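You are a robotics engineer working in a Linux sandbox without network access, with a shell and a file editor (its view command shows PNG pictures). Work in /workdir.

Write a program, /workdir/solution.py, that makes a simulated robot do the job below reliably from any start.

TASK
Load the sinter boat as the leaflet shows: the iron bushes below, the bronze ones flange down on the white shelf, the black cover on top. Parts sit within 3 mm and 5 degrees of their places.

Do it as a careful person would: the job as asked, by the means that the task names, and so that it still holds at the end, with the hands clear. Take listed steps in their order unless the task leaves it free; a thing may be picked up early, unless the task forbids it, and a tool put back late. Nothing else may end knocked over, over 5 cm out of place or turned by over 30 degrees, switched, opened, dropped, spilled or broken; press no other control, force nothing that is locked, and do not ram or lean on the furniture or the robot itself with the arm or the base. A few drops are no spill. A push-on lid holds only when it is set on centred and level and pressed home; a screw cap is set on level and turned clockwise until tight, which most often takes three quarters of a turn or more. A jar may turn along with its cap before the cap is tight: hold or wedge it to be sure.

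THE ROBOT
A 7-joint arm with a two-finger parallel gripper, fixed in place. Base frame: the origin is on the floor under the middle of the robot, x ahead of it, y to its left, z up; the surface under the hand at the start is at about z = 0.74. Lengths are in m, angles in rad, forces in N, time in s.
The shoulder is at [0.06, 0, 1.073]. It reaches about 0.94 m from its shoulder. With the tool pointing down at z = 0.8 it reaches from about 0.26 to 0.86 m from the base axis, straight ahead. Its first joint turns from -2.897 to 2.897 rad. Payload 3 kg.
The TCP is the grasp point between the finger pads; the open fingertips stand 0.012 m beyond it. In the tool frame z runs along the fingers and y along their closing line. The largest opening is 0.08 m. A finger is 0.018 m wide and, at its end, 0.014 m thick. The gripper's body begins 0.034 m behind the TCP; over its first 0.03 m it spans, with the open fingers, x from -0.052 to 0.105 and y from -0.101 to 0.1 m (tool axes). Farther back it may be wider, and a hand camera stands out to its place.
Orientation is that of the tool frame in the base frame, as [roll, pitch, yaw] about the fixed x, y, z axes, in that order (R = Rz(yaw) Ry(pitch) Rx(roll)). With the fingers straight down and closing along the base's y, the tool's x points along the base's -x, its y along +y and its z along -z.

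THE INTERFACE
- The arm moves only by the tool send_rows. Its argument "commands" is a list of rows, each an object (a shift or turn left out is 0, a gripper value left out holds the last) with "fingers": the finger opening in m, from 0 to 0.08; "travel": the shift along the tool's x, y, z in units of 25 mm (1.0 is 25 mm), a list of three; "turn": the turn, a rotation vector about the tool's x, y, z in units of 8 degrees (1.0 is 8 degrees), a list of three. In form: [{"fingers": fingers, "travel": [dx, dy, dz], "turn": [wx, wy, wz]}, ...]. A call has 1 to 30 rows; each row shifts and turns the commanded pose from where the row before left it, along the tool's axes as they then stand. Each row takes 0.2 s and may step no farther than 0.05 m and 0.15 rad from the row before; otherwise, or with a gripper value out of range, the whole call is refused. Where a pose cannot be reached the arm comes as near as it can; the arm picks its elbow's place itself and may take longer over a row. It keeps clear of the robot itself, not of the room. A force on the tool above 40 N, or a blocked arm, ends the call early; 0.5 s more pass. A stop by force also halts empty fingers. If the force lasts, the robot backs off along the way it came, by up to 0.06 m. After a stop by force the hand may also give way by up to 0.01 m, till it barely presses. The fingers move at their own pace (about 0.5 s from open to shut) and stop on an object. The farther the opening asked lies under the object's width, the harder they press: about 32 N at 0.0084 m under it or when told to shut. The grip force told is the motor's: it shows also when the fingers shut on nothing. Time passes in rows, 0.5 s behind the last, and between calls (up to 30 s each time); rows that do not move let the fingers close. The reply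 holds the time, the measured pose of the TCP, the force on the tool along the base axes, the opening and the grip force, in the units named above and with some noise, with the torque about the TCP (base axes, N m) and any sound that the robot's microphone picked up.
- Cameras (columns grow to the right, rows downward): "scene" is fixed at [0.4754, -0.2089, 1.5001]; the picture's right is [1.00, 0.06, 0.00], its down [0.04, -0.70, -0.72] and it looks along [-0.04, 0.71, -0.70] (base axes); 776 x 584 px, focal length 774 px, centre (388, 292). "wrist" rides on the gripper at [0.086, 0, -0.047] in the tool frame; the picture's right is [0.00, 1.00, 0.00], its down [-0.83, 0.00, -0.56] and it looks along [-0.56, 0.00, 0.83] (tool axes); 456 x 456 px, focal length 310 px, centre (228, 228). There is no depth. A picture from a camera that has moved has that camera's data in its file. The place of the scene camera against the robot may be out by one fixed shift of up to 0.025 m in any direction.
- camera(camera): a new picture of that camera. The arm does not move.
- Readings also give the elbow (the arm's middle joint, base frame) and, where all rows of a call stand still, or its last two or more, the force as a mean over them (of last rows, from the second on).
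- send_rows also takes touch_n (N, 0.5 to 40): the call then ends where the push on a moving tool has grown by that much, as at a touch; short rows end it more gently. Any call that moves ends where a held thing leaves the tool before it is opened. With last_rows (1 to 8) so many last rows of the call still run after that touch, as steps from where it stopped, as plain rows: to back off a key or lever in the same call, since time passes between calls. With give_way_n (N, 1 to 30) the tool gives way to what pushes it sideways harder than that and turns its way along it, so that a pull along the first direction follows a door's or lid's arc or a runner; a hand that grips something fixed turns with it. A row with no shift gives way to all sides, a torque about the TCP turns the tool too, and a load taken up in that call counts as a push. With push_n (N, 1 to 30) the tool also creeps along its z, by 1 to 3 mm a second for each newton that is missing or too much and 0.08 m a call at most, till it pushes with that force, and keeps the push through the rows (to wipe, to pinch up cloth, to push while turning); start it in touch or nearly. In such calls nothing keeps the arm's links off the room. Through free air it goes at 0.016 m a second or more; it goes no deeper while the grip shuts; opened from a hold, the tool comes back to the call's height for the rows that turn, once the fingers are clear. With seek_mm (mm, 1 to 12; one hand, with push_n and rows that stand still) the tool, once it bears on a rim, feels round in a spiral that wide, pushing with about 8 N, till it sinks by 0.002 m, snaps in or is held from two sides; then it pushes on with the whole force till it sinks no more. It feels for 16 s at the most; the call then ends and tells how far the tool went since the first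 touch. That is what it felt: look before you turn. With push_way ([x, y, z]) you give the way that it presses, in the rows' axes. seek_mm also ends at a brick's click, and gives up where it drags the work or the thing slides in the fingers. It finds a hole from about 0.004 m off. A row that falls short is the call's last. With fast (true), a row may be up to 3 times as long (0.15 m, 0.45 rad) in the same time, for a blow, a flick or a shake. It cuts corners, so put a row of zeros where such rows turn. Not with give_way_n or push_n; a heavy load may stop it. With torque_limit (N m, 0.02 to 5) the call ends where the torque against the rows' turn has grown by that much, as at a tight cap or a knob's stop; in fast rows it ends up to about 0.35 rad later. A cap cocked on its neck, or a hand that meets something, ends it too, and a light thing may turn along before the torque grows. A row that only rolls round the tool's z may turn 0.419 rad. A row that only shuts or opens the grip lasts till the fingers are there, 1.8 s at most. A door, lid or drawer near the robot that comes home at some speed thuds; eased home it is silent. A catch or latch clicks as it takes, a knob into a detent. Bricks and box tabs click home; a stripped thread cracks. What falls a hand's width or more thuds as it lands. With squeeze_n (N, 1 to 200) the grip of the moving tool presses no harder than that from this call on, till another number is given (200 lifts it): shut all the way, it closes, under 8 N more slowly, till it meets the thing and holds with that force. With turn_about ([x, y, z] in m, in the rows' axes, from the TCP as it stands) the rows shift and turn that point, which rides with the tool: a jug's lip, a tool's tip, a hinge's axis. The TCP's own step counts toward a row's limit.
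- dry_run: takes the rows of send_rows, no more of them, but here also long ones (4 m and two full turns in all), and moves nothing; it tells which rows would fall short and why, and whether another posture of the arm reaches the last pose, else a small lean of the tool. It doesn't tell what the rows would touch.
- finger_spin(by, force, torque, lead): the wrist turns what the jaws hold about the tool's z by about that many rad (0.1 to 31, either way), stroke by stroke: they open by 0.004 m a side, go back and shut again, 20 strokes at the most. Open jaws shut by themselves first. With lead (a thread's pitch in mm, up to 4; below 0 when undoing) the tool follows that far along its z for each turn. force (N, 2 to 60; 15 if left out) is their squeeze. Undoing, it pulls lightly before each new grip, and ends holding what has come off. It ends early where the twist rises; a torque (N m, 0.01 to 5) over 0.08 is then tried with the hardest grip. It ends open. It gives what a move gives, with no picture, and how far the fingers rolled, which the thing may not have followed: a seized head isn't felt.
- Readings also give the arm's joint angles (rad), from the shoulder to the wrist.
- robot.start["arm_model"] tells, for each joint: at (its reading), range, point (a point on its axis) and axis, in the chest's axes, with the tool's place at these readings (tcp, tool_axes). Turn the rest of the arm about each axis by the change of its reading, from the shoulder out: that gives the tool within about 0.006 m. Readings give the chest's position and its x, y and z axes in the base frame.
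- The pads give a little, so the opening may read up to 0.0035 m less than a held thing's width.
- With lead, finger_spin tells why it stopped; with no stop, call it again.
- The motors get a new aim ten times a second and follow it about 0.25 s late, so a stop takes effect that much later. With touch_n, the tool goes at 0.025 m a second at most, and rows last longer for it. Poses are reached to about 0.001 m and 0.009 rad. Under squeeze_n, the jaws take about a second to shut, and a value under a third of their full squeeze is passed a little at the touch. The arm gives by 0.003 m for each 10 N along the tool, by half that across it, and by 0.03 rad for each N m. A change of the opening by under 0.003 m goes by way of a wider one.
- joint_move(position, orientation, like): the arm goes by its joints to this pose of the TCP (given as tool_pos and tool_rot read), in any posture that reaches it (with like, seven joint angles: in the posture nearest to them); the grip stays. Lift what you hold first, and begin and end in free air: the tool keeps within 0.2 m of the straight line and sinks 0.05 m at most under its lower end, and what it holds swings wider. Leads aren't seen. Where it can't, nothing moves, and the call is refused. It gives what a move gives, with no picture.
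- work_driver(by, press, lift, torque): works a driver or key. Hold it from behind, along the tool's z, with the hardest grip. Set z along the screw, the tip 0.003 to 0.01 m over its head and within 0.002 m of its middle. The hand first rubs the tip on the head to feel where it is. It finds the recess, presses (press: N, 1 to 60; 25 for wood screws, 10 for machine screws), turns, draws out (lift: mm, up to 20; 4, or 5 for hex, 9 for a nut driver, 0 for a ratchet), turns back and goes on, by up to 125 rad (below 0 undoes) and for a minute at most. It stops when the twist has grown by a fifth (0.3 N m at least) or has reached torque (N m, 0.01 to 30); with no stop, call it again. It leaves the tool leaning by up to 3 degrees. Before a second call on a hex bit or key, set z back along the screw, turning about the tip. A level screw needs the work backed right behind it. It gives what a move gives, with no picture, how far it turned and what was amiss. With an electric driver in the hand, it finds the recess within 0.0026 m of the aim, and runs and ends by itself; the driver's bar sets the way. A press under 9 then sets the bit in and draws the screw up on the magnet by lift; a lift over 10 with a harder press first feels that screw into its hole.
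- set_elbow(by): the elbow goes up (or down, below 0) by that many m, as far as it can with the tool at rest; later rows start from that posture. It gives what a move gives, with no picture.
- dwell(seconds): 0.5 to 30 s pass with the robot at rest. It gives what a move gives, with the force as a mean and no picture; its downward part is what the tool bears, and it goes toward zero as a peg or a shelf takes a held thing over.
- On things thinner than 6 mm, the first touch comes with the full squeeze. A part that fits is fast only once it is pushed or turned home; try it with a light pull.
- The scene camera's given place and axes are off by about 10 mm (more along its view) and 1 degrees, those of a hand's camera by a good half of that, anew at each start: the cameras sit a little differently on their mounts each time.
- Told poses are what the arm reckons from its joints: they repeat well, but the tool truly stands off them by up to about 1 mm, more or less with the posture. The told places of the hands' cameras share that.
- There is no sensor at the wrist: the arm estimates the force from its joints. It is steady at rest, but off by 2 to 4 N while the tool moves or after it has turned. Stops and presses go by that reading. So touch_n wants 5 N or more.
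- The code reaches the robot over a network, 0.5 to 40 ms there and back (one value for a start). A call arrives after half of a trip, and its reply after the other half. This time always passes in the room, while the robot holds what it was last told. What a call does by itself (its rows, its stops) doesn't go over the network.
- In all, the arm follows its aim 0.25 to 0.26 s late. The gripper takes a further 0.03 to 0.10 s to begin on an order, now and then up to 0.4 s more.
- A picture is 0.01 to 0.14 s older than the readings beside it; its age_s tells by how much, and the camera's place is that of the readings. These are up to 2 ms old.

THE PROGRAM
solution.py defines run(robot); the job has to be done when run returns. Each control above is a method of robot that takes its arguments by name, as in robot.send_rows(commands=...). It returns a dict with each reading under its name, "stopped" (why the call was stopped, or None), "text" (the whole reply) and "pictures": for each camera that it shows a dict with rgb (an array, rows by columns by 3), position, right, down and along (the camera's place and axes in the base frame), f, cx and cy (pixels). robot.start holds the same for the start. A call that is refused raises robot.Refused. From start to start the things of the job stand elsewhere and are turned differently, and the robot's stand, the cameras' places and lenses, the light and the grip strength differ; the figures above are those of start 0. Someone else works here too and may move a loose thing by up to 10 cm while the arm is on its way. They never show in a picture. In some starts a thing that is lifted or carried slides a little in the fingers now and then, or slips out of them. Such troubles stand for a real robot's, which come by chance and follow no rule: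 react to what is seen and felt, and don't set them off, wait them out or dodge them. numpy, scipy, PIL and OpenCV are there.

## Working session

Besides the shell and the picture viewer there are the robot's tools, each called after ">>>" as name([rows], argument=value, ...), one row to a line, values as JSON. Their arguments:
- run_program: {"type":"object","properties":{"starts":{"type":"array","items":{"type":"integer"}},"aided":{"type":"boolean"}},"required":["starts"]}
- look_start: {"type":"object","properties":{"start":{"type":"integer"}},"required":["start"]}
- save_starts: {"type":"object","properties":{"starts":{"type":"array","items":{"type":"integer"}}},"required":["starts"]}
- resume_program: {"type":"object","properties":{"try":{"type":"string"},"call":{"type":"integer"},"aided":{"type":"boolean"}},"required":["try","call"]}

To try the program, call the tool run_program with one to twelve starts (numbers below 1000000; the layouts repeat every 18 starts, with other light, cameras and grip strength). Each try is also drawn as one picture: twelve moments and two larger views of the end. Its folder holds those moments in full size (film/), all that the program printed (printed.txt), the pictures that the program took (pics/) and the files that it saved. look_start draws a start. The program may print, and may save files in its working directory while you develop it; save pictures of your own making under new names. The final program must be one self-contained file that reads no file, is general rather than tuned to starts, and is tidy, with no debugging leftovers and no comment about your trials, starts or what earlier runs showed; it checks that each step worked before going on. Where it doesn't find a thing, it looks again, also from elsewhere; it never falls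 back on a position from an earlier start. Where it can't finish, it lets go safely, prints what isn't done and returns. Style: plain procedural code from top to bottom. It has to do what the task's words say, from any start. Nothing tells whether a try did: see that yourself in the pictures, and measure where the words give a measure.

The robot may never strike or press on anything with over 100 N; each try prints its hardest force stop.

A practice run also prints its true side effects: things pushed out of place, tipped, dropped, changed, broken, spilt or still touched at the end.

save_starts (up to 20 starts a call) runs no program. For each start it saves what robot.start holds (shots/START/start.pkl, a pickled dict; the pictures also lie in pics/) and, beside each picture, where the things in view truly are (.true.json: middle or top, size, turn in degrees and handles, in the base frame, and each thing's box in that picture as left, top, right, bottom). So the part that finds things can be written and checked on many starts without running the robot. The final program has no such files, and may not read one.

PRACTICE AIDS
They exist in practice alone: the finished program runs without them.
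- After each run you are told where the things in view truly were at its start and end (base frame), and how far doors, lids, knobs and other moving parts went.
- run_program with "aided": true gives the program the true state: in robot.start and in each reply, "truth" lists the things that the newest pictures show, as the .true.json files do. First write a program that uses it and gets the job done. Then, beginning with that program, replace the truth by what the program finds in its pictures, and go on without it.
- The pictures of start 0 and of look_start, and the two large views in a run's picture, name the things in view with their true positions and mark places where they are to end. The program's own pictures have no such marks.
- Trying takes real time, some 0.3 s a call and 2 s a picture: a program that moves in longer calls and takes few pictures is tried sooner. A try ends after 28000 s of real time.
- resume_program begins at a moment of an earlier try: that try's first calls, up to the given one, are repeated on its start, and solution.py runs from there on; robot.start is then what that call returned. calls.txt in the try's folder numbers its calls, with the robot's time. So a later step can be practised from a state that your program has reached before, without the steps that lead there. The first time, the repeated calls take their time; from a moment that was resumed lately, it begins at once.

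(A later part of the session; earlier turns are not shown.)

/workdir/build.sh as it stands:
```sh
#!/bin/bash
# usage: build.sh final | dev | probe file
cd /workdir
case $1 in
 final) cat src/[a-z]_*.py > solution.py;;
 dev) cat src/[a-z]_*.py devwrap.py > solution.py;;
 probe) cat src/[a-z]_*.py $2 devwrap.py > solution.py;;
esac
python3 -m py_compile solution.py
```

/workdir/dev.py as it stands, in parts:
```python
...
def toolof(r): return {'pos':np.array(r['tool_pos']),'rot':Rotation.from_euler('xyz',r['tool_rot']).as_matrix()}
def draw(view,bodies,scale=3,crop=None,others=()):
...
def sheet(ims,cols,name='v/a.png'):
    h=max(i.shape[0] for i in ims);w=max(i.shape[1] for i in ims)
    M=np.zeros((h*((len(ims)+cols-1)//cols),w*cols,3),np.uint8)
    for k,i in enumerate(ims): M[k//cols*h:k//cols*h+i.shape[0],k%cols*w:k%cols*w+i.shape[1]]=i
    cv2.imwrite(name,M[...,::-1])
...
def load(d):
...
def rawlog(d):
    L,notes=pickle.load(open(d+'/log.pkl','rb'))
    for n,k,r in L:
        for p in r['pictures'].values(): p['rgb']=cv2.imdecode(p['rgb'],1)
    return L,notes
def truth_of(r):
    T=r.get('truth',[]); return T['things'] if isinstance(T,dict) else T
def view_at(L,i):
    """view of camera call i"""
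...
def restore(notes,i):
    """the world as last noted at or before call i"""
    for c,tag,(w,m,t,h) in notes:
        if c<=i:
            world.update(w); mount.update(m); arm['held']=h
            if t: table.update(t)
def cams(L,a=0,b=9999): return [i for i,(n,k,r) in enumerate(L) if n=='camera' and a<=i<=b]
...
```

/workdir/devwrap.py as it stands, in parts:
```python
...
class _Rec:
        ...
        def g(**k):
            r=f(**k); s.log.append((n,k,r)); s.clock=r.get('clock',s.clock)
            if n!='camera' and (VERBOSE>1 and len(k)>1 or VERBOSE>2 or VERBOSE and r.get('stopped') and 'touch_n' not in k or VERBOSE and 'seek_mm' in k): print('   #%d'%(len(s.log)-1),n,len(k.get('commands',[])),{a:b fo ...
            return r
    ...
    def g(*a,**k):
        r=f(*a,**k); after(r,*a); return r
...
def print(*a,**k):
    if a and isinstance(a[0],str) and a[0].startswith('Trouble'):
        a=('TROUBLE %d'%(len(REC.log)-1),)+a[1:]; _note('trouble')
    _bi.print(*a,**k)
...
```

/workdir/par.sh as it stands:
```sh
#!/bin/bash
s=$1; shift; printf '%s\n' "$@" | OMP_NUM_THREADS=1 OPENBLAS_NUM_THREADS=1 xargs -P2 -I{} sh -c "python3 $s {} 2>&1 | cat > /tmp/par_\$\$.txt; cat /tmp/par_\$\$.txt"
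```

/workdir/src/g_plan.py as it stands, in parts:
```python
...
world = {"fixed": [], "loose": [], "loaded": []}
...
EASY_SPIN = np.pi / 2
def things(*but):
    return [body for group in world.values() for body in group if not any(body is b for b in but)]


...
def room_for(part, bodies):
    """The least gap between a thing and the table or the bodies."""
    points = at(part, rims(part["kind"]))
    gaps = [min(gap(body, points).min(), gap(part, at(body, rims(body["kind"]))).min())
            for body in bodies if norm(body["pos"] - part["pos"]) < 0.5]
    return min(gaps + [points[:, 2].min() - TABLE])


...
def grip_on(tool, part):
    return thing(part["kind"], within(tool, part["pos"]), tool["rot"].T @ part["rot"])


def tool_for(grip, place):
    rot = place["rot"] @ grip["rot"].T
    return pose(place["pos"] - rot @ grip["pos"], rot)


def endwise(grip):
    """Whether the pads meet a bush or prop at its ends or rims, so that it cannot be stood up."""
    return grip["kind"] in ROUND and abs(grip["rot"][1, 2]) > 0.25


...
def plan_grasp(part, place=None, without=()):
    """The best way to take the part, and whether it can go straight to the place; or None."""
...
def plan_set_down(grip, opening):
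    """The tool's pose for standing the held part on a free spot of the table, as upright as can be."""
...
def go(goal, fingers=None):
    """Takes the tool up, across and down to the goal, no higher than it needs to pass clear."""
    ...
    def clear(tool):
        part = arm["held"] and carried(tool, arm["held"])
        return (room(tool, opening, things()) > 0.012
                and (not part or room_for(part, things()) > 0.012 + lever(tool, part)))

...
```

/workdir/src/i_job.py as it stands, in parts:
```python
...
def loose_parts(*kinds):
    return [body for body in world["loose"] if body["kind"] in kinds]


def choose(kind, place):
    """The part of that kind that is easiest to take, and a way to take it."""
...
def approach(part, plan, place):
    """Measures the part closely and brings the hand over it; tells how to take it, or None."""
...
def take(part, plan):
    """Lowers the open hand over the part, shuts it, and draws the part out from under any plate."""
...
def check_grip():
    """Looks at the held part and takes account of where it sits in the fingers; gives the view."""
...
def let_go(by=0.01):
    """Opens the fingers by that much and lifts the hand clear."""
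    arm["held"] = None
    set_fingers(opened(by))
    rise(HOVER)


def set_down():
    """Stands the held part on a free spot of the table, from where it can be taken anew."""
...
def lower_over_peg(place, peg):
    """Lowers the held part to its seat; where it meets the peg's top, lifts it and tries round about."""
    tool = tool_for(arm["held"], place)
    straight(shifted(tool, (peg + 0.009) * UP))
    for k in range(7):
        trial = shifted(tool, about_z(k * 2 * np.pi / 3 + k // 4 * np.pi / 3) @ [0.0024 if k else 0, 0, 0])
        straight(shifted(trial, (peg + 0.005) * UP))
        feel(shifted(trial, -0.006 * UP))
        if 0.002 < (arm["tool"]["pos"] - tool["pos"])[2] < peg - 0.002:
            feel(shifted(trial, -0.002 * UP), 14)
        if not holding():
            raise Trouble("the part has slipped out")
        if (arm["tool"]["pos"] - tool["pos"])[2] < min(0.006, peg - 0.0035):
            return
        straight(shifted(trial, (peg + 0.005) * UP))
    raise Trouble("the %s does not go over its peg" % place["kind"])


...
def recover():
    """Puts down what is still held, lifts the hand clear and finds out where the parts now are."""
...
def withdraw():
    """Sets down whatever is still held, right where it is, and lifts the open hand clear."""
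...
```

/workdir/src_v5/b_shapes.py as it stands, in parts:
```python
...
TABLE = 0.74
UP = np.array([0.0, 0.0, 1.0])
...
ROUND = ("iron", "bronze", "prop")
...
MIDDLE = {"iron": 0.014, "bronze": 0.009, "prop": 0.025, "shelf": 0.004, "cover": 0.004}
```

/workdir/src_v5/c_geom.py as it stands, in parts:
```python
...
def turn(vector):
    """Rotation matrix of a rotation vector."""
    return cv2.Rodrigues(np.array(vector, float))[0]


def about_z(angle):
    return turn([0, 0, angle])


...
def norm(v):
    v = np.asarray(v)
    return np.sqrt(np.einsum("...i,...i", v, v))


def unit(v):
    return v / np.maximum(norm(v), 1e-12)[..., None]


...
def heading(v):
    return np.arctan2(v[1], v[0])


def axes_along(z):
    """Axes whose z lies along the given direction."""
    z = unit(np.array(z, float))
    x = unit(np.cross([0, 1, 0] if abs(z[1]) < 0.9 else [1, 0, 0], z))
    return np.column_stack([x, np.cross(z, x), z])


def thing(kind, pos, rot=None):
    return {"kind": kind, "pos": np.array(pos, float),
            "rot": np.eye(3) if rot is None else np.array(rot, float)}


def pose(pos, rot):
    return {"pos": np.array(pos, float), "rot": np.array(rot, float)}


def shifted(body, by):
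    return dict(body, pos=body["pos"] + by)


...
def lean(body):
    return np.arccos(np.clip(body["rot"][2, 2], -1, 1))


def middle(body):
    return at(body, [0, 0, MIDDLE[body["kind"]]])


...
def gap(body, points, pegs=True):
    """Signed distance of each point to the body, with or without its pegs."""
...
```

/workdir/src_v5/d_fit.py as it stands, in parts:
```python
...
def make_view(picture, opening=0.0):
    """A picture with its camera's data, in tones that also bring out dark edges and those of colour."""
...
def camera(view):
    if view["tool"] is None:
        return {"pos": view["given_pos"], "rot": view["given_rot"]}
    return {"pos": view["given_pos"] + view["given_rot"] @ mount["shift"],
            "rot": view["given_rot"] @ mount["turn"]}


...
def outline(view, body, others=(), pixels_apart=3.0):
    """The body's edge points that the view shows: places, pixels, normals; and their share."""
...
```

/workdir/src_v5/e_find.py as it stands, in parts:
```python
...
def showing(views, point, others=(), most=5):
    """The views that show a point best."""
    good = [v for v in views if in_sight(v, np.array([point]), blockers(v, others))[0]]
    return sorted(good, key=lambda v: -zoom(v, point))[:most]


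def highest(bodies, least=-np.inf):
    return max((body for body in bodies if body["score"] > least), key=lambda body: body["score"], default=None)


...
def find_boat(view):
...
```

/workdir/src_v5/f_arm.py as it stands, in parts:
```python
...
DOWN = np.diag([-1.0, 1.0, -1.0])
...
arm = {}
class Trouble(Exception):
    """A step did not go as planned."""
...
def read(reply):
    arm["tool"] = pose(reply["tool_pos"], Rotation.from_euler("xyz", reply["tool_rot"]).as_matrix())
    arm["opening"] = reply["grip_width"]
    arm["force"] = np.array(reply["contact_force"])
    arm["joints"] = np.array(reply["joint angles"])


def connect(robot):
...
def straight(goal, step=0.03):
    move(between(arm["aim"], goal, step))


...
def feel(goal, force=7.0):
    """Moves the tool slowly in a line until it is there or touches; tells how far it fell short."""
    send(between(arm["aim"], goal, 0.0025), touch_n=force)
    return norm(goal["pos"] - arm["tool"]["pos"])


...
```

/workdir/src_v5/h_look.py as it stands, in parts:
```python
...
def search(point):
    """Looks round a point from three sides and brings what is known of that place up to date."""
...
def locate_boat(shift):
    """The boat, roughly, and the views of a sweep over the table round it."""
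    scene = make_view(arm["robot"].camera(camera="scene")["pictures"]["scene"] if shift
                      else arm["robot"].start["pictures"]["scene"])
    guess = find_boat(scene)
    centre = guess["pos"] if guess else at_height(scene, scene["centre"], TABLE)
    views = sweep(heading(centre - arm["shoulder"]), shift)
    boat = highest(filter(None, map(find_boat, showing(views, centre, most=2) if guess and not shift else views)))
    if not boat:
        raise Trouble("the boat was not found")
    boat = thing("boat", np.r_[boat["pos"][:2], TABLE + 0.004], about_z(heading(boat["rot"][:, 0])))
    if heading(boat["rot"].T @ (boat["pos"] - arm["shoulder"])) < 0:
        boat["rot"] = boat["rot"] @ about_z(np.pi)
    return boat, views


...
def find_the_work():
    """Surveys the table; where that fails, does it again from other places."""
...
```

```bash
cd /workdir; cat > t49.py <<'E'
# how often is a part near the leaflet or the boat beyond all grasps?
exec(open('dev.py').read())
import copy
d=sys.argv[1]; rng=np.random.default_rng(int(d.split('start')[1]))
L,N=pickle.load(open(d+'/log.pkl','rb')); p=L[0][2]['pictures']['wrist']; p['rgb']=cv2.imdecode(p['rgb'],1)
class R: start=L[0][2]
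connect(R); restore(copy.deepcopy(N[:1]),[n for n in N if n[1]=='found'][0][0]) if N[0][1]=='found' else restore([n for n in N if n[1]=='found'],9999)
leaf=world['fixed'][2]; out=[]
while len(out)<14:
    kind=ROUND[rng.integers(3)]; lying=rng.random()<0.75; g=rng.uniform(0.012,0.05)
    a=rng.uniform(0,6.28); ang={'iron':1.57,'bronze':1.91,'prop':1.57}[kind] if lying else 0
    ax=about_z(a)@[np.sin(ang),0,np.cos(ang)]; h={'iron':.012,'bronze':.0125,'prop':.011}[kind] if lying else MIDDLE[kind]
    c=leaf['pos']+rng.uniform(-.2,.2)*leaf['rot'][:,0]-g*unit(leaf['rot'][:,1]*[1,1,0]); c[2]=TABLE+h
    part=dict(thing(kind,c-MIDDLE[kind]*ax,axes_along(ax)),score=1)
    if room_for(shifted(part,0.003*UP),things())<0.001: continue
    pl=plan_grasp(part)
    if pl: r='skew' if pl['cost']>12 and endwise(pl['grip']) and abs(pl['grip']['rot'][1,2])<0.99 else 'ok'
    else: r='NEIGH' if plan_grasp(part,None,[b for b in loose_parts(*MIDDLE) if gap(b,c)<0.13]) else 'NONE'
    out.append('%s%s%d/r%d:%s'%(kind[:2],'L' if lying else 'S',1000*g,100*norm(c[:2]-[0.06,0]),r))
print(int(d.split('start')[1])%18,*out)
E
time ./par.sh t49.py runs/035_start{3006,3013,3014,3015,3016,3017,3018,3020,3022,3023}
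```

```text
0 irL37/r88:NEIGH irL33/r89:NONE brL24/r86:NEIGH prL29/r86:skew prS18/r90:ok prL29/r85:skew irL34/r89:NEIGH brS41/r85:ok brS34/r85:ok prL19/r87:ok brL41/r86:skew brS43/r84:ok irL23/r86:ok brL19/r86:skew
7 prL33/r77:skew irL25/r74:ok brL26/r77:ok brL30/r73:skew prS23/r83:ok prL46/r71:ok prL32/r72:ok brL13/r75:NONE prL35/r72:skew brL41/r72:ok irL49/r72:ok irS38/r72:ok irL40/r73:skew irL32/r72:ok
8 irL26/r79:ok brS46/r77:ok brL35/r79:ok irL27/r78:ok irL31/r80:ok brL22/r79:skew brS24/r79:ok irL17/r82:ok irL26/r79:ok irL13/r82:NEIGH brS43/r76:ok irS14/r81:ok irL24/r81:NEIGH irL26/r78:ok
9 irS14/r79:ok brL29/r77:skew irL39/r75:ok prL41/r76:NEIGH irL40/r76:ok prL23/r77:NEIGH brS37/r77:ok prS35/r75:ok brL49/r75:skew brL40/r76:NEIGH prS37/r77:ok prL26/r77:ok irL17/r81:ok irL12/r78:NONE
10 prL32/r76:skew brL13/r77:skew prL41/r73:ok brL20/r77:skew irL45/r74:ok irL19/r72:ok brL24/r74:ok brL22/r77:ok prL24/r71:ok irL24/r73:ok prS32/r77:ok prL46/r73:ok irL20/r73:NEIGH irL16/r78:ok
11 irS30/r89:ok brL25/r79:ok prL34/r85:ok prL33/r79:ok brL17/r76:skew irL37/r73:ok irL45/r82:ok brL31/r88:NONE brL38/r74:ok irL49/r80:ok brL29/r82:skew brL19/r87:NONE brL42/r78:skew prS21/r85:ok
12 brL20/r80:ok brL17/r80:ok brL45/r78:skew prS43/r77:ok brS35/r77:ok brL42/r78:skew prL25/r79:ok prS12/r80:ok irL38/r78:ok prL40/r77:ok brL23/r79:ok irL42/r77:ok irL18/r80:NEIGH brL43/r77:ok
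14 brL27/r79:ok prS26/r80:ok irL23/r80:ok brL22/r79:skew prL43/r79:ok irL46/r76:ok brL37/r80:ok brL33/r77:ok brL33/r78:skew irL38/r79:ok brS28/r79:ok brL44/r77:ok brL34/r77:skew irS44/r79:ok
17 brL19/r86:NEIGH irL40/r83:skew prL23/r85:NONE brL38/r85:skew brL23/r85:skew irS17/r85:ok prS32/r84:ok brL32/r83:ok prL49/r81:ok prL32/r83:ok prL44/r83:ok brS34/r83:ok irL28/r86:skew brL29/r84:skew
16 prS23/r78:ok brS40/r79:ok prL44/r76:ok prS35/r77:ok irS31/r78:ok prL41/r76:ok prL45/r77:ok prL40/r78:ok irL24/r79:ok prL25/r78:skew irL45/r76:ok prS23/r78:ok brL16/r79:skew prS16/r80:ok
real	3m42.272s
user	6m38.249s
sys	0m1.579s
```

```bash
cd /workdir; sed -n 6,50p runs/035_start3024/out.txt | cut -c1-150; cat > t50.py <<'E'
from dev import *
L,N=rawlog('runs/035_start3024')
def tr(j,key):
    t=toolof(L[j][2]) if 'tool_pos' in L[j][2] else None
    return [(x['centre'],x['yaw'],x['tilt']) for x in truth_of(L[j][2]) if key in x['name'] and norm(np.array(x['centre'])-t['pos'])<0.05]
for j in list(range(80,92))+[108]:
    r=L[j][2]
    if L[j][0]!='camera': print(j,r['tool_pos'],r['grip_width'],r['contact_force'],tr(j,'iron'))
for j in range(208,216):
    r=L[j][2]
    if L[j][0]!='camera': print(j,r['tool_pos'],r['tool_rot'],r['grip_width'],r['contact_force'],tr(j,'flanged'))
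E
python3 t50.py
```

```text
   seat [ 0.558  0.256 -0.301] calls 3
   seen [ 0.43   0.128 -0.   ] 0.0 0.77
#77 t181 iron (0.300 0.507 0.740) lean 0 s0.78 | cost 0.0 spin 1.6 tilt 0 open 39/23.5
   seat [ 1.313  1.43  20.7  ] calls 29
TROUBLE 108 the iron does not go over its peg
   missing []
#127 t268 iron (0.397 0.334 0.740) lean 0 s0.78 | cost 0.0 spin 1.6 tilt 0 open 39/23.5
   #130 send_rows 2 {} 273.5 [0.4811, 0.5084, 0.8205] [-1.5, -0.5, -1.2] 0.0 stopped in row 1: the held thing left the tool; the commanded pose is now
   seat [-0.505 -0.265 40.597] calls 1
TROUBLE 130 a move stopped: stopped in row 1: the held thing left the tool; the commanded pose is now the measured one
   missing []
   seen [ 1.269  0.3   -0.676] 0.0 0.73
#145 t328 prop (0.439 0.681 0.740) lean 0 s0.80 | cost 0.0 spin 1.6 tilt 0 open 37/21.1
   seat [ 0.364  0.516 -0.508] calls 3
   seen [ 0.507 -0.006 -0.002] 0.0 0.80
#160 t354 prop (0.365 0.456 0.740) lean 0 s0.82 | cost 0.0 spin 1.6 tilt 0 open 37/21.1
   seat [0.249 0.387 0.002] calls 3
   seen [ 0.065 -0.052 -0.   ] 0.0 0.82
#181 t391 shelf (0.569 0.616 0.740) lean 0 s0.78 | cost 1.2 spin 1.9 tilt 8 open 80/54.3
   grip [ 0.652 -0.021  0.213] 0.6
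   seat [ 0.334 -0.28   0.564] calls 3
   seen [-0.038  0.033 -0.015] 0.0 0.77
#198 t424 bronze (0.244 0.765 0.746) lean 0 s0.86 | cost 0.4 spin 1.6 tilt 0 open 35/18.9
   seat [ 0.427  0.84  -0.677] calls 3
   seen [ 0.507  0.047 -0.002] 0.0 0.75
TROUBLE 213 the fingers did not shut on the bronze
   missing []
#228 t493 bronze (0.223 0.782 0.745) lean 0 s0.85 | cost 0.8 spin 0.8 tilt -8 open 35/18.9
   seat [-0.164  1.75  -1.67 ] calls 3
   seen [ 0.533  0.213 -0.003] 0.0 0.76
#243 t524 bronze (0.319 0.806 0.745) lean 0 s0.81 | cost 1.4 spin 3.1 tilt 24 open 35/18.9
   #244 send_rows 30 {} 526.9 [0.3218, 0.8037, 0.8723] [-0.2, -0.6, 2.0] 0.0 stopped in row 9: the held thing left the tool; the commanded pose is now
TROUBLE 244 a move stopped: stopped in row 9: the held thing left the tool; the commanded pose is now the measured one
   missing []
#261 t570 bronze (0.328 0.806 0.745) lean 0 s0.73 | cost 1.5 spin 3.1 tilt 24 open 35/19.2
   seat [ 0.11  -0.471 -0.47 ] calls 3
   seen [-1.288  0.618 -0.   ] 0.0 0.78
#277 t601 prop (0.638 0.206 0.740) lean 0 s0.84 | cost 0.0 spin 1.6 tilt 0 open 37/21.1
   seat [0.269 0.583 0.009] calls 3
   seen [-0.419  0.086 -0.002] 0.0 0.81
#293 t632 prop (0.777 0.225 0.740) lean 0 s0.82 | cost 0.0 spin 1.6 tilt 0 open 37/21.1
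   seat [ 0.446 -0.035  0.303] calls 3
   seen [ 0.228  0.07  -0.003] 0.0 0.78
#314 t669 cover (0.687 0.376 0.754) lean 0 s0.85 | cost 0.3 spin 1.8 tilt 0 open 69/53.7
   seat [ 0.413  0.173 -0.181] calls 3
80 [0.4806, 0.5083, 0.8048] 0.0235 [-0.2, 0.6, -0.2] [([0.481, 0.508, 0.799], 18.0, 0)]
81 [0.4807, 0.5084, 0.8006] 0.0235 [-0.4, -1.0, -1.3] [([0.481, 0.508, 0.795], 18.0, 0)]
82 [0.481, 0.5091, 0.7889] 0.0232 [-0.2, -0.1, 2.2] [([0.481, 0.509, 0.774], 20.0, 0), ([0.448, 0.541, 0.774], 178.0, 0)]
83 [0.4811, 0.5087, 0.7889] 0.0232 [0.9, -0.9, 0.5] [([0.481, 0.508, 0.774], 19.0, 0), ([0.448, 0.541, 0.774], 178.0, 0)]
84 [0.4808, 0.5083, 0.8008] 0.0232 [0.0, 0.5, -0.2] [([0.481, 0.508, 0.786], 20.0, 0)]
85 [0.48, 0.5099, 0.8008] 0.0232 [2.5, -1.6, -0.7] [([0.48, 0.51, 0.786], 20.0, 0)]
86 [0.4802, 0.51, 0.7887] 0.0232 [1.2, -1.1, 0.7] [([0.48, 0.51, 0.774], 20.0, 0), ([0.448, 0.542, 0.774], 178.0, 0)]
87 [0.4803, 0.51, 0.7887] 0.0232 [-0.6, -1.1, -0.6] [([0.48, 0.51, 0.774], 20.0, 0), ([0.448, 0.542, 0.774], 178.0, 0)]
88 [0.4801, 0.5099, 0.8004] 0.0232 [-0.6, -1.0, -4.5] [([0.48, 0.51, 0.786], 20.0, 0)]
89 [0.4797, 0.5084, 0.8007] 0.0232 [-0.4, 4.8, -1.8] [([0.48, 0.508, 0.786], 20.0, 0)]
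90 [0.4798, 0.5083, 0.7889] 0.0232 [2.5, 0.7, 1.3] [([0.48, 0.508, 0.774], 20.0, 0), ([0.448, 0.541, 0.774], 178.0, 0)]
91 [0.4798, 0.5082, 0.7888] 0.0232 [2.0, 2.6, -1.8] [([0.48, 0.508, 0.774], 20.0, 0), ([0.448, 0.541, 0.774], 178.0, 0)]
108 [0.4823, 0.51, 0.8006] 0.023 [-1.8, -1.8, -0.6] [([0.483, 0.51, 0.786], 21.0, 1)]
209 [0.2266, 0.8305, 0.8258] [-3.138, -0.421, 1.372] 0.0351 [0.3, -1.7, -0.1] []
211 [0.2271, 0.8303, 0.8245] [-3.138, -0.421, 1.372] 0.0351 [-1.6, -1.4, -0.9] []
212 [0.2272, 0.8302, 0.7688] [-3.138, -0.421, 1.372] 0.0351 [1.0, 1.1, -0.2] []
213 [0.2272, 0.8302, 0.7687] [-3.138, -0.421, 1.372] 0.0 [0.8, 1.1, -0.3] []
214 [0.2272, 0.8302, 0.7687] [-3.138, -0.421, 1.372] 0.01 [0.8, 1.6, -0.4] []
215 [0.2269, 0.8302, 0.8234] [-3.138, -0.421, 1.372] 0.01 [0.6, -1.1, -0.2] []
```

```bash
cd /workdir; head -8 runs/035_start3021/out.txt | cut -c1-170; cat > t51.py <<'E'
from dev import *
L,N=rawlog('runs/035_start3024')
for j in range(206,213): print(j,L[j][0],[(x['centre']) for x in truth_of(L[j][2]) if 'flanged' in x['name']])
L,N=rawlog('runs/035_start3021')
scene=make_view(L[0][2]['pictures']['scene']); g=find_boat(scene); print(g and (g['pos'],g['score'],np.degrees(heading(g['rot'][:,0]))))
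V=[view_at(L,i) for i in cams(L,0,26)]
S=showing(V,g['pos'],most=2) if g else V
for v in V:
    b=find_boat(v); print(v['call'],any(v is s for s in S),b and (b['pos'],round(b['score'],2)))
sheet([draw(scene,[g] if g else [],1)],1)
E
python3 t51.py
```

```text
TROUBLE 26 the boat was not found
   closer #69 bronze [0.8, 0.248, 0.749] 0.53>0.80
#69 t176 found le0.78 sh0.75 co0.85 tr0.88 re0.78 pr0.74 pr0.72 pr0.70 pr0.68 br0.76 br0.70 br0.80 ir0.66 ir0.63 ir0.62 mount [ 0.9  5.1 11.8]
#76 t210 iron (0.566 0.411 0.740) lean 0 s0.71 | cost 0.0 spin 1.6 tilt 0 open 39/23.3
   seat [0.398 0.231 0.297] calls 3
   seen [ 0.568 -0.007 -0.   ] 0.0 0.71
#91 t240 iron (0.691 0.221 0.745) lean 0 s0.69 | cost 0.0 spin 1.6 tilt 0 open 39/23.8
   seat [-0.032 -0.212 -1.062] calls 3
206 camera [[0.45, 0.541, 0.823], [0.32, 0.807, 0.757], [0.228, 0.832, 0.757]]
207 send_rows [[0.45, 0.541, 0.823], [0.32, 0.807, 0.757], [0.228, 0.832, 0.757]]
208 camera [[0.45, 0.541, 0.823], [0.32, 0.807, 0.757], [0.228, 0.832, 0.757]]
209 send_rows [[0.45, 0.541, 0.823], [0.32, 0.807, 0.757], [0.228, 0.832, 0.757]]
210 camera [[0.45, 0.541, 0.823], [0.32, 0.807, 0.757], [0.228, 0.832, 0.757]]
211 send_rows [[0.45, 0.541, 0.823], [0.32, 0.807, 0.757], [0.225, 0.781, 0.757]]
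212 send_rows [[0.45, 0.541, 0.823], [0.32, 0.807, 0.757], [0.225, 0.781, 0.757]]
(array([ 0.6074, -0.027 ,  0.7529]), np.float64(0.7450834324274894), np.float64(90.38092011239686))
2 False None
4 False (array([ 0.5919, -0.0422,  0.7554]), np.float64(0.78))
6 False (array([ 0.5904, -0.0398,  0.7543]), np.float64(0.74))
8 False (array([ 0.5903, -0.037 ,  0.7528]), np.float64(0.75))
10 False (array([ 0.5909, -0.0333,  0.7512]), np.float64(0.74))
12 False None
14 False None
16 False None
18 False None
20 True None
22 True None
24 False None
26 False None
```

View /workdir/v/a.png

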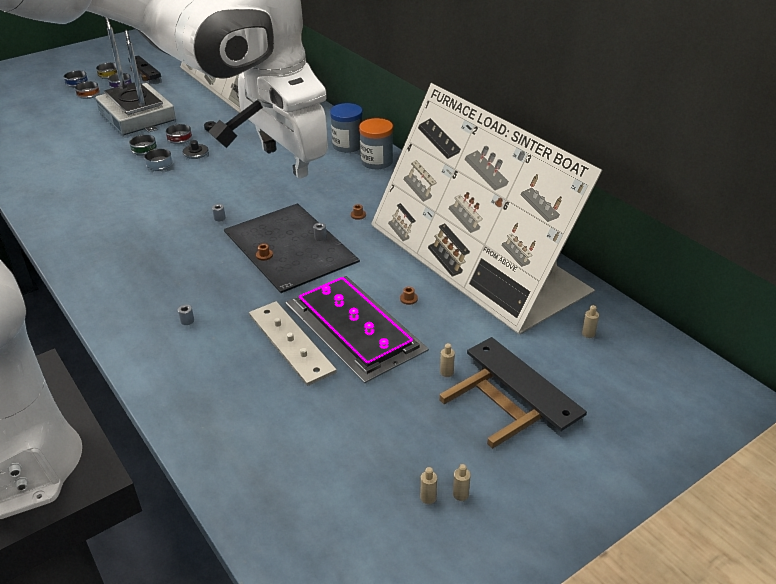

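```bash
cd /workdir; python3 - <<'E'
def sub(f,a,b,n=1):
    s=open(f).read(); assert s.count(a)==n,(f,a,s.count(a)); open(f,'w').write(s.replace(a,b))
h='src/h_look.py'
sub(h,'''    boat = highest(filter(None, map(find_boat, showing(views, centre, most=2) if guess and not shift else views)))
''','''    likely = sorted(views, key=lambda view: -outline(view, guess)[3])[:3] if guess and not shift else views
    boat = highest(filter(None, map(find_boat, likely)))
''')
j='src/i_job.py'
sub(j,'''    """Lowers the held part to its seat; where it meets the peg's top, lifts it and tries round about."""
    tool = tool_for(arm["held"], place)
    straight(shifted(tool, (peg + 0.009) * UP))
    for k in range(7):
        trial = shifted(tool, about_z(k * 2 * np.pi / 3 + k // 4 * np.pi / 3) @ [0.0024 if k else 0, 0, 0])
''','''    """Lowers the held part to its seat; where it stops short, looks at the grip again and tries round about."""
    misses = [about_z(angle) @ [0.0024, 0, 0] for angle in np.radians([120, 240, 0, 180, 300, 60])]
    for miss in [np.zeros(3)] * 2 + misses:
        tool = tool_for(arm["held"], place)
        trial = shifted(tool, miss)
        straight(shifted(trial, (peg + 0.009) * UP))
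''')
sub(j,'''        straight(shifted(trial, (peg + 0.005) * UP))
    raise Trouble("the %s does not go over its peg" % place["kind"])
''','''        straight(shifted(trial, (peg + 0.025) * UP))
        check_grip()
    raise Trouble("the %s does not go over its peg" % place["kind"])
''')
E
sed -n '/^def lower_over_peg/,/^def check_seat/p' src/i_job.py; ./build.sh dev; cat > t52.py <<'E'
exec(open('dev.py').read())
for d in sys.argv[1:]:
    L,N=pickle.load(open(d+'/log.pkl','rb')); L=L[:27]
    for n,k,r in L:
        for p in r['pictures'].values(): p['rgb']=cv2.imdecode(p['rgb'],1)
    arm.clear(); scene=make_view(L[0][2]['pictures']['scene']); g=find_boat(scene)
    V=[view_at(L,i) for i in cams(L,0,26)]
    S=sorted(V,key=lambda v:-outline(v,g)[3])[:3]
    print(d[5:],'%.2f'%g['score'],[(v['call'],round(outline(v,g)[3],2),(lambda b:b and round(float(b['score']),2))(find_boat(v))) for v in S])
E
./par.sh t52.py runs/035_* runs/034_* | sed 's/np.float64//g'
```

```text
def lower_over_peg(place, peg):
    """Lowers the held part to its seat; where it stops short, looks at the grip again and tries round about."""
    misses = [about_z(angle) @ [0.0024, 0, 0] for angle in np.radians([120, 240, 0, 180, 300, 60])]
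    for miss in [np.zeros(3)] * 2 + misses:
        tool = tool_for(arm["held"], place)
        trial = shifted(tool, miss)
        straight(shifted(trial, (peg + 0.009) * UP))
        straight(shifted(trial, (peg + 0.005) * UP))
        feel(shifted(trial, -0.006 * UP))
        if 0.002 < (arm["tool"]["pos"] - tool["pos"])[2] < peg - 0.002:
            feel(shifted(trial, -0.002 * UP), 14)
        if not holding():
            raise Trouble("the part has slipped out")
        if (arm["tool"]["pos"] - tool["pos"])[2] < min(0.006, peg - 0.0035):
            return
        straight(shifted(trial, (peg + 0.025) * UP))
        check_grip()
    raise Trouble("the %s does not go over its peg" % place["kind"])


def check_seat(step, place):
035_start3006 0.79 [(20, (1.0), 0.79), (6, (0.74), 0.77), (8, (0.67), 0.77)]
035_start3013 0.73 [(8, (1.0), 0.71), (6, (1.0), 0.72), (20, (0.74), 0.74)]
035_start3014 0.74 [(6, (1.0), 0.62), (8, (1.0), 0.64), (20, (0.82), 0.74)]
035_start3015 0.72 [(20, (1.0), 0.78), (6, (0.97), 0.68), (8, (0.96), 0.69)]
035_start3016 0.80 [(6, (1.0), 0.75), (8, (1.0), 0.76), (10, (0.58), 0.68)]
035_start3017 0.72 [(8, (1.0), 0.73), (20, (0.95), 0.78), (6, (0.82), 0.76)]
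035_start3018 0.71 [(8, (1.0), 0.7), (6, (0.97), 0.7), (20, (0.86), 0.77)]
035_start3020 0.77 [(20, (1.0), 0.79), (6, (0.94), 0.72), (8, (0.86), 0.73)]
035_start3021 0.75 [(6, (1.0), 0.74), (8, (1.0), 0.75), (20, (0.73), None)]
035_start3022 0.73 [(20, (1.0), 0.81), (8, (0.95), 0.72), (6, (0.82), 0.73)]
035_start3024 0.75 [(20, (1.0), 0.8), (6, (0.82), 0.77), (8, (0.77), 0.77)]
035_start3023 0.75 [(20, (1.0), 0.8), (8, (0.78), 0.62), (22, (0.72), 0.77)]
034_start3006 0.79 [(20, (1.0), 0.79), (6, (0.74), 0.77), (8, (0.68), 0.77)]
034_start3001 0.70 [(20, (1.0), 0.79), (8, (0.94), 0.72), (6, (0.94), 0.7)]
034_start3009 0.75 [(6, (0.98), 0.68), (8, (0.95), 0.68), (20, (0.93), 0.75)]
034_start3010 0.78 [(6, (1.0), 0.66), (8, (1.0), 0.68), (20, (0.68), 0.69)]
034_start3011 0.79 [(6, (1.0), 0.7), (8, (1.0), 0.73), (20, (1.0), 0.77)]
034_start3012 0.65 [(6, (1.0), 0.66), (8, (1.0), 0.68), (20, (0.79), 0.71)]
```

```bash
cd /workdir; cat p_stress.py; cat p_tip.py | head -30
```

```text
# practice only: self-made drops during carries
_rng=None; _drops=[0]
_send=send
def send(poses,fingers=None,from_row=0,**o):
    global _rng
    if _rng is None: _rng=np.random.default_rng(int(abs(arm['robot'].start['pictures']['wrist']['rgb'][::7,::7].astype(int).sum())))
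    if arm['held'] and not o and len(poses)>9 and holding() and _drops[0]<DROPS and arm['held']['kind'] in KINDS and _rng.random()<CHANCE:
        k=int(_rng.integers(4,len(poses))); _drops[0]+=1
        print('   DROP',arm['held']['kind'],'row %d/%d'%(k,len(poses)),poses[k]['pos'])
        _send(poses[:k+1],min(0.08,arm['opening']+0.012),max(0,k-2))
        _send([arm['aim']]*2,0.0)
        return 'self-made drop'
    return _send(poses,fingers,from_row,**o)
DROPS,CHANCE,KINDS=4,0.27,("iron","prop","bronze","shelf","cover")

def _tr(tag):
    r=arm['robot'].camera(camera='wrist'); T=r.get('truth',[]); T=T['things'] if isinstance(T,dict) else T
    print(tag,arm['tool']['pos'],arm['opening'],arm['force'],arm['joints'].round(2),[(t['centre'],t['tilt']) for t in T if t['name']=='ceramic prop' and norm(np.array(t['centre'])-arm['tool']['pos'])<0.12])
def run(robot):
    connect(robot); find_the_work()
    part=max(loose_parts('prop'),key=lambda b:norm(b['pos'][:2]))
    place=place_of(STEPS[3])
    try:
        plan=approach(part,plan_grasp(part,place),place); print(plan); _tr('hover')
        print(feel(plan['tool'])); _tr('down')
        take(part,plan); _tr('took')
        rise(0.02); _tr('up')
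        set_down(); _tr('set')
    except Trouble as t:
        print('Trouble',t); _tr('trouble')
        robot.camera(camera='scene')
```

```bash
cd /workdir; cat > p_skew.py <<'E'

# practice only: lays parts down, then takes them askew
def _truth(kind,point):
    r=arm['robot'].camera(camera='wrist'); T=r.get('truth',[]); T=T['things'] if isinstance(T,dict) else T
    T=[t for t in T if kind in t['name'] and 'tin' not in t['name'] and norm(np.array(t['centre'])-point)<0.12]
    T.sort(key=lambda t:norm(np.array(t['centre'])-point))
    return [(t['centre'],t['yaw'],t['tilt']) for t in T[:1]]
def run(robot):
    global round_grasps,end_grasps,skew_grasps
    connect(robot); find_the_work()
    rg,eg,sg=round_grasps,end_grasps,skew_grasps
    rng=np.random.default_rng(int(arm['robot'].start['pictures']['wrist']['rgb'][::7,::7].astype(int).sum()))
    for kind in ROUND:
        try:
            # take it tilted one way, let it go tilted the other way
            round_grasps=lambda p:((c,t,h) for c,t,h in rg(p) if -0.75>grip_on(t,h)['rot'][0,2]>-0.8 or -0.7>grip_on(t,h)['rot'][0,2]>-0.76)
            part,plan=choose(kind,None); plan=approach(part,plan,None); take(part,plan); round_grasps=rg
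            spot=plan_set_down(arm['held'],0.06)
            rot=about_z(heading(spot['pos']-arm['shoulder'])+EASY_SPIN)@DOWN@turn([0,0.6,0])
            if lean({'rot':rot@arm['held']['rot']})<1: rot=about_z(heading(spot['pos']-arm['shoulder'])+EASY_SPIN)@DOWN@turn([0,-0.6,0])
            tool=pose(np.r_[spot['pos'][:2],0.8],rot); go(tool); feel(shifted(tool,-0.06*UP),6); let_go(0.03); search(tool['pos'])
            for k in range(3):
                part=[p for p in loose_parts(kind) if lean(p)>1]
                if not part: print('not lying',kind); break
                part=part[0]; want=rng.uniform(0.27,0.95)
                round_grasps=end_grasps=lambda p:[]
                skew_grasps=lambda p:((c+20*abs(abs(grip_on(t,h)['rot'][1,2])-want),t,h) for c,t,h in sg(p))
                try:
                    plan=approach(part,plan_grasp(part),None); print('   skew %.0f width %.1f'%(np.degrees(np.arcsin(abs(plan['grip']['rot'][1,2]))),1000*plan['width']),_truth(kind,middle(part)))
                    take(part,plan); set_down(); new=world['loose'][-1]
                    print('   set at',middle(new),_truth(kind,middle(new)))
                except Trouble as t:
                    print('Trouble:',t); recover()
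                round_grasps,end_grasps,skew_grasps=rg,eg,sg
        except Trouble as t:
            print('Trouble:',t); round_grasps,end_grasps,skew_grasps=rg,eg,sg; recover()
    withdraw()
E
./build.sh probe p_skew.py
```

```text
(no output)
```

>>> run_program(starts=[3030,3036,3034], aided=true)

```text
start 3030: the program crashed; ended at 112 s after 42 calls; force stops 0; side effects: none; picture: runs/036_start3030/film.png
truly, at the start (base frame, m): long iron bush middle [0.734, 0.072, 0.754], turned -61.0 degrees; flanged bronze bush middle [0.731, -0.01, 0.751], turned 107.0 degrees; long iron bush middle [0.5, 0.034, 0.754], turned -80.0 degrees; flanged bronze bush middle [0.771, -0.081, 0.751], turned -143.0 degrees; long iron bush middle [0.532, 0.382, 0.76], turned -92.0 degrees; flanged bronze bush middle [0.603, 0.232, 0.757], turned 73.0 degrees; ceramic prop middle [0.496, 0.084, 0.77], turned -116.0 degrees; ceramic prop middle [0.677, 0.064, 0.77], turned 146.0 degrees; ceramic prop middle [0.471, -0.075, 0.77], turned -60.0 degrees; ceramic prop middle [0.792, -0.197, 0.77], turned -106.0 degrees; ceramic shelf middle [0.631, -0.307, 0.764], turned -117.0 degrees; graphite cover middle [0.711, -0.347, 0.758], turned -117.0 degrees; sinter boat base middle [0.6, -0.035, 0.76], turned -90.0 degrees
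truly, at the end (base frame, m): long iron bush middle [0.734, 0.072, 0.754], turned -61.0 degrees; flanged bronze bush middle [0.731, -0.01, 0.751], turned 107.0 degrees; long iron bush middle [0.5, 0.034, 0.754], turned -80.0 degrees; flanged bronze bush middle [0.771, -0.081, 0.751], turned -143.0 degrees; long iron bush middle [0.532, 0.382, 0.76], turned -92.0 degrees; flanged bronze bush middle [0.603, 0.232, 0.757], turned 73.0 degrees; ceramic prop middle [0.496, 0.084, 0.77], turned -116.0 degrees; ceramic prop middle [0.677, 0.064, 0.77], turned 146.0 degrees; ceramic prop middle [0.471, -0.075, 0.77], turned -60.0 degrees; ceramic prop middle [0.792, -0.197, 0.77], turned -106.0 degrees; ceramic shelf middle [0.631, -0.307, 0.764], turned -117.0 degrees; graphite cover middle [0.711, -0.347, 0.758], turned -117.0 degrees; leaflet middle [0.922, -0.022, 0.873], turned -89.0 degrees; sinter boat base middle [0.6, -0.035, 0.76], turned -90.0 degrees; bush carrier tray middle [0.571, 0.286, 0.743], turned 17.0 degrees; plate rest middle [0.671, -0.327, 0.747], turned -117.0 degrees
clock 112 real 143 cpu 56 calls 43
Traceback (most recent call last):
  File "solution.py", line 2046, in run
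    with contextlib.redirect_stdout(buf): _run2(robot)
                                          ~~~~~^^^^^^^
  File "solution.py", line 2032, in run
    try: _run(REC)
         ~~~~^^^^^
  File "solution.py", line 1943, in run
    part,plan=choose(kind,None); plan=approach(part,plan,None); take(part,plan); round_grasps=rg
                                                                ~~~~^^^^^^^^^^^
  File "solution.py", line 1983, in g
    r=f(*a,**k); after(r,*a); return r
  File "solution.py", line 1688, in take
    if feel(plan["tool"]) > 0.003:
            ~~~~^^^^^^^^
TypeError: 'NoneType' object is not subscriptable

start 3036: the program crashed; ended at 112 s after 42 calls; force stops 0; side effects: none; picture: runs/036_start3036/film.png
truly, at the start (base frame, m): long iron bush middle [0.787, 0.091, 0.754], turned -10.0 degrees; flanged bronze bush middle [0.752, -0.095, 0.751], turned -93.0 degrees; long iron bush middle [0.837, 0.002, 0.754], turned 40.0 degrees; flanged bronze bush middle [0.725, 0.356, 0.757], turned 160.0 degrees; long iron bush middle [0.835, 0.213, 0.754], turned -134.0 degrees; flanged bronze bush middle [0.46, 0.259, 0.751], turned -144.0 degrees; ceramic prop middle [0.534, -0.082, 0.77], turned -107.0 degrees; ceramic prop middle [0.833, -0.221, 0.77], turned -17.0 degrees; ceramic prop middle [0.503, -0.288, 0.77], turned 108.0 degrees; ceramic prop middle [0.583, -0.363, 0.77], turned -172.0 degrees; ceramic shelf middle [0.674, -0.295, 0.764], turned -90.0 degrees; graphite cover middle [0.764, -0.296, 0.758], turned -90.0 degrees; sinter boat base middle [0.65, -0.035, 0.76], turned -90.0 degrees; bush carrier tray middle [0.685, 0.245, 0.743], turned 0.0 degrees
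truly, at the end (base frame, m): long iron bush middle [0.787, 0.091, 0.754], turned -10.0 degrees; flanged bronze bush middle [0.752, -0.095, 0.751], turned -93.0 degrees; long iron bush middle [0.837, 0.002, 0.754], turned 40.0 degrees; flanged bronze bush middle [0.725, 0.356, 0.757], turned 160.0 degrees; long iron bush middle [0.835, 0.213, 0.754], turned -134.0 degrees; flanged bronze bush middle [0.46, 0.259, 0.751], turned -144.0 degrees; ceramic prop middle [0.534, -0.082, 0.77], turned -107.0 degrees; ceramic prop middle [0.833, -0.221, 0.77], turned -17.0 degrees; ceramic prop middle [0.503, -0.288, 0.77], turned 108.0 degrees; ceramic prop middle [0.583, -0.363, 0.77], turned -172.0 degrees; ceramic shelf middle [0.674, -0.295, 0.764], turned -90.0 degrees; graphite cover middle [0.764, -0.296, 0.758], turned -90.0 degrees; leaflet middle [0.969, -0.035, 0.873], turned -90.0 degrees; sinter boat base middle [0.65, -0.035, 0.76], turned -90.0 degrees; bush carrier tray middle [0.685, 0.245, 0.743], turned 0.0 degrees; bronze powder tin middle [1.01, 0.41, 0.785], turned -81.0 degrees
clock 112 real 143 cpu 59 calls 43
Traceback (most recent call last):
  File "solution.py", line 2046, in run
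    with contextlib.redirect_stdout(buf): _run2(robot)
                                          ~~~~~^^^^^^^
  File "solution.py", line 2032, in run
    try: _run(REC)
         ~~~~^^^^^
  File "solution.py", line 1943, in run
    part,plan=choose(kind,None); plan=approach(part,plan,None); take(part,plan); round_grasps=rg
                                                                ~~~~^^^^^^^^^^^
  File "solution.py", line 1983, in g
    r=f(*a,**k); after(r,*a); return r
  File "solution.py", line 1688, in take
    if feel(plan["tool"]) > 0.003:
            ~~~~^^^^^^^^
TypeError: 'NoneType' object is not subscriptable

start 3034: the program crashed; ended at 116 s after 43 calls; force stops 0; side effects: none; picture: runs/036_start3034/film.png
truly, at the start (base frame, m): long iron bush middle [0.75, -0.107, 0.754], turned 69.0 degrees; flanged bronze bush middle [0.441, 0.136, 0.751], turned 26.0 degrees; long iron bush middle [0.781, 0.316, 0.754], turned 51.0 degrees; flanged bronze bush middle [0.719, -0.019, 0.751], turned 6.0 degrees; long iron bush middle [0.756, 0.094, 0.754], turned -169.0 degrees; flanged bronze bush middle [0.449, 0.199, 0.751], turned 74.0 degrees; ceramic prop middle [0.698, -0.101, 0.77], turned -60.0 degrees; ceramic prop middle [0.382, -0.021, 0.77], turned -127.0 degrees; ceramic prop middle [0.429, -0.234, 0.77], turned 48.0 degrees; ceramic prop middle [0.476, -0.287, 0.77], turned 33.0 degrees; ceramic shelf middle [0.553, -0.326, 0.75], turned -93.0 degrees; graphite cover middle [0.712, -0.305, 0.758], turned -81.0 degrees; sinter boat base middle [0.6, -0.035, 0.76], turned -90.0 degrees; plate rest middle [0.667, -0.312, 0.747], turned -81.0 degrees
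truly, at the end (base frame, m): long iron bush middle [0.75, -0.107, 0.754], turned 69.0 degrees; flanged bronze bush middle [0.441, 0.136, 0.751], turned 26.0 degrees; long iron bush middle [0.781, 0.316, 0.754], turned 51.0 degrees; flanged bronze bush middle [0.719, -0.019, 0.751], turned 6.0 degrees; long iron bush middle [0.756, 0.094, 0.754], turned -169.0 degrees; flanged bronze bush middle [0.449, 0.199, 0.751], turned 74.0 degrees; ceramic prop middle [0.698, -0.101, 0.77], turned -60.0 degrees; ceramic prop middle [0.382, -0.021, 0.77], turned -127.0 degrees; ceramic shelf middle [0.553, -0.326, 0.75], turned -93.0 degrees; graphite cover middle [0.712, -0.305, 0.758], turned -81.0 degrees; leaflet middle [0.901, -0.097, 0.873], turned -88.0 degrees; sinter boat base middle [0.6, -0.035, 0.76], turned -90.0 degrees; bush carrier tray middle [0.635, 0.245, 0.743], turned 0.0 degrees; bronze powder tin middle [0.96, 0.41, 0.785], turned -81.0 degrees; plate rest middle [0.667, -0.312, 0.747], turned -81.0 degrees
clock 116 real 143 cpu 58 calls 44
Traceback (most recent call last):
  File "solution.py", line 2046, in run
    with contextlib.redirect_stdout(buf): _run2(robot)
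                                          ~~~~~^^^^^^^
  File "solution.py", line 2032, in run
    try: _run(REC)
         ~~~~^^^^^
  File "solution.py", line 1943, in run
    part,plan=choose(kind,None); plan=approach(part,plan,None); take(part,plan); round_grasps=rg
                                                                ~~~~^^^^^^^^^^^
  File "solution.py", line 1983, in g
    r=f(*a,**k); after(r,*a); return r
  File "solution.py", line 1688, in take
    if feel(plan["tool"]) > 0.003:
            ~~~~^^^^^^^^
TypeError: 'NoneType' object is not subscriptable
```

```bash
cd /workdir; python3 - <<'E'
s=open('p_skew.py').read()
a=s.index("round_grasps=lambda p:((c,t,h) for c,t,h in rg(p)"); b=s.index("\n",a)
s=s[:a]+"round_grasps=lambda p:((c+15*abs(abs(grip_on(t,h)['rot'][0,2])-0.7),t,h) for c,t,h in rg(p))"+s[b:]
open('p_skew.py','w').write(s)
E
./build.sh probe p_skew.py
```

```text
(no output)
```

>>> run_program(starts=[3030,3034], aided=true)

```text
start 3030: the program ran to its end; ended at 717 s after 246 calls; force stops 0; side effects: none; picture: runs/037_start3030/film.png
truly, at the start (base frame, m): long iron bush middle [0.734, 0.072, 0.754], turned -61.0 degrees; flanged bronze bush middle [0.731, -0.01, 0.751], turned 107.0 degrees; long iron bush middle [0.5, 0.034, 0.754], turned -80.0 degrees; flanged bronze bush middle [0.771, -0.081, 0.751], turned -143.0 degrees; long iron bush middle [0.532, 0.382, 0.76], turned -92.0 degrees; flanged bronze bush middle [0.603, 0.232, 0.757], turned 73.0 degrees; ceramic prop middle [0.496, 0.084, 0.77], turned -116.0 degrees; ceramic prop middle [0.677, 0.064, 0.77], turned 146.0 degrees; ceramic prop middle [0.471, -0.075, 0.77], turned -60.0 degrees; ceramic prop middle [0.792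, -0.197, 0.77], turned -106.0 degrees; ceramic shelf middle [0.631, -0.307, 0.764], turned -117.0 degrees; graphite cover middle [0.711, -0.347, 0.758], turned -117.0 degrees; sinter boat base middle [0.6, -0.035, 0.76], turned -90.0 degrees
truly, at the end (base frame, m): long iron bush middle [0.734, 0.072, 0.754], turned -61.0 degrees; flanged bronze bush middle [0.731, -0.01, 0.751], turned 107.0 degrees; long iron bush middle [0.5, 0.034, 0.754], turned -80.0 degrees; flanged bronze bush middle [0.771, -0.081, 0.751], turned -143.0 degrees; long iron bush middle [0.356, 0.45, 0.752], turned -34.0 degrees; flanged bronze bush middle [0.364, 0.327, 0.753], turned 134.0 degrees; ceramic prop middle [0.496, 0.084, 0.77], turned -116.0 degrees; ceramic prop middle [0.677, 0.064, 0.77], turned 146.0 degrees; ceramic prop middle [0.457, -0.263, 0.751], turned -121.0 degrees; ceramic prop middle [0.792, -0.197, 0.77], turned -106.0 degrees; ceramic shelf middle [0.631, -0.307, 0.764], turned -117.0 degrees; graphite cover middle [0.711, -0.347, 0.758], turned -117.0 degrees; sinter boat base middle [0.6, -0.035, 0.76], turned -90.0 degrees
clock 716 real 811 cpu 255 calls 247

start 3034: the program ran to its end; ended at 522 s after 159 calls; force stops 0; side effects: none; picture: runs/037_start3034/film.png
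truly, at the start (base frame, m): long iron bush middle [0.75, -0.107, 0.754], turned 69.0 degrees; flanged bronze bush middle [0.441, 0.136, 0.751], turned 26.0 degrees; long iron bush middle [0.781, 0.316, 0.754], turned 51.0 degrees; flanged bronze bush middle [0.719, -0.019, 0.751], turned 6.0 degrees; long iron bush middle [0.756, 0.094, 0.754], turned -169.0 degrees; flanged bronze bush middle [0.449, 0.199, 0.751], turned 74.0 degrees; ceramic prop middle [0.698, -0.101, 0.77], turned -60.0 degrees; ceramic prop middle [0.382, -0.021, 0.77], turned -127.0 degrees; ceramic prop middle [0.429, -0.234, 0.77], turned 48.0 degrees; ceramic prop middle [0.476, -0.287, 0.77], turned 33.0 degrees; ceramic shelf middle [0.553, -0.326, 0.75], turned -93.0 degrees; graphite cover middle [0.712, -0.305, 0.758], turned -81.0 degrees; sinter boat base middle [0.6, -0.035, 0.76], turned -90.0 degrees; plate rest middle [0.667, -0.312, 0.747], turned -81.0 degrees
truly, at the end (base frame, m): long iron bush middle [0.75, -0.107, 0.754], turned 69.0 degrees; flanged bronze bush middle [0.431, 0.373, 0.776], turned 49.0 degrees; long iron bush middle [0.781, 0.316, 0.754], turned 51.0 degrees; flanged bronze bush middle [0.719, -0.019, 0.751], turned 6.0 degrees; long iron bush middle [0.43, 0.374, 0.752], turned -136.0 degrees; flanged bronze bush middle [0.449, 0.199, 0.751], turned 74.0 degrees; ceramic prop middle [0.36, -0.333, 0.751], turned -139.0 degrees; ceramic prop middle [0.382, -0.021, 0.77], turned -127.0 degrees; ceramic prop middle [0.429, -0.234, 0.77], turned 48.0 degrees; ceramic prop middle [0.476, -0.287, 0.77], turned 33.0 degrees; ceramic shelf middle [0.553, -0.326, 0.75], turned -93.0 degrees; graphite cover middle [0.712, -0.305, 0.758], turned -81.0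 degrees; sinter boat base middle [0.6, -0.035, 0.76], turned -90.0 degrees; plate rest middle [0.667, -0.312, 0.747], turned -81.0 degrees
clock 522 real 613 cpu 257 calls 160
```

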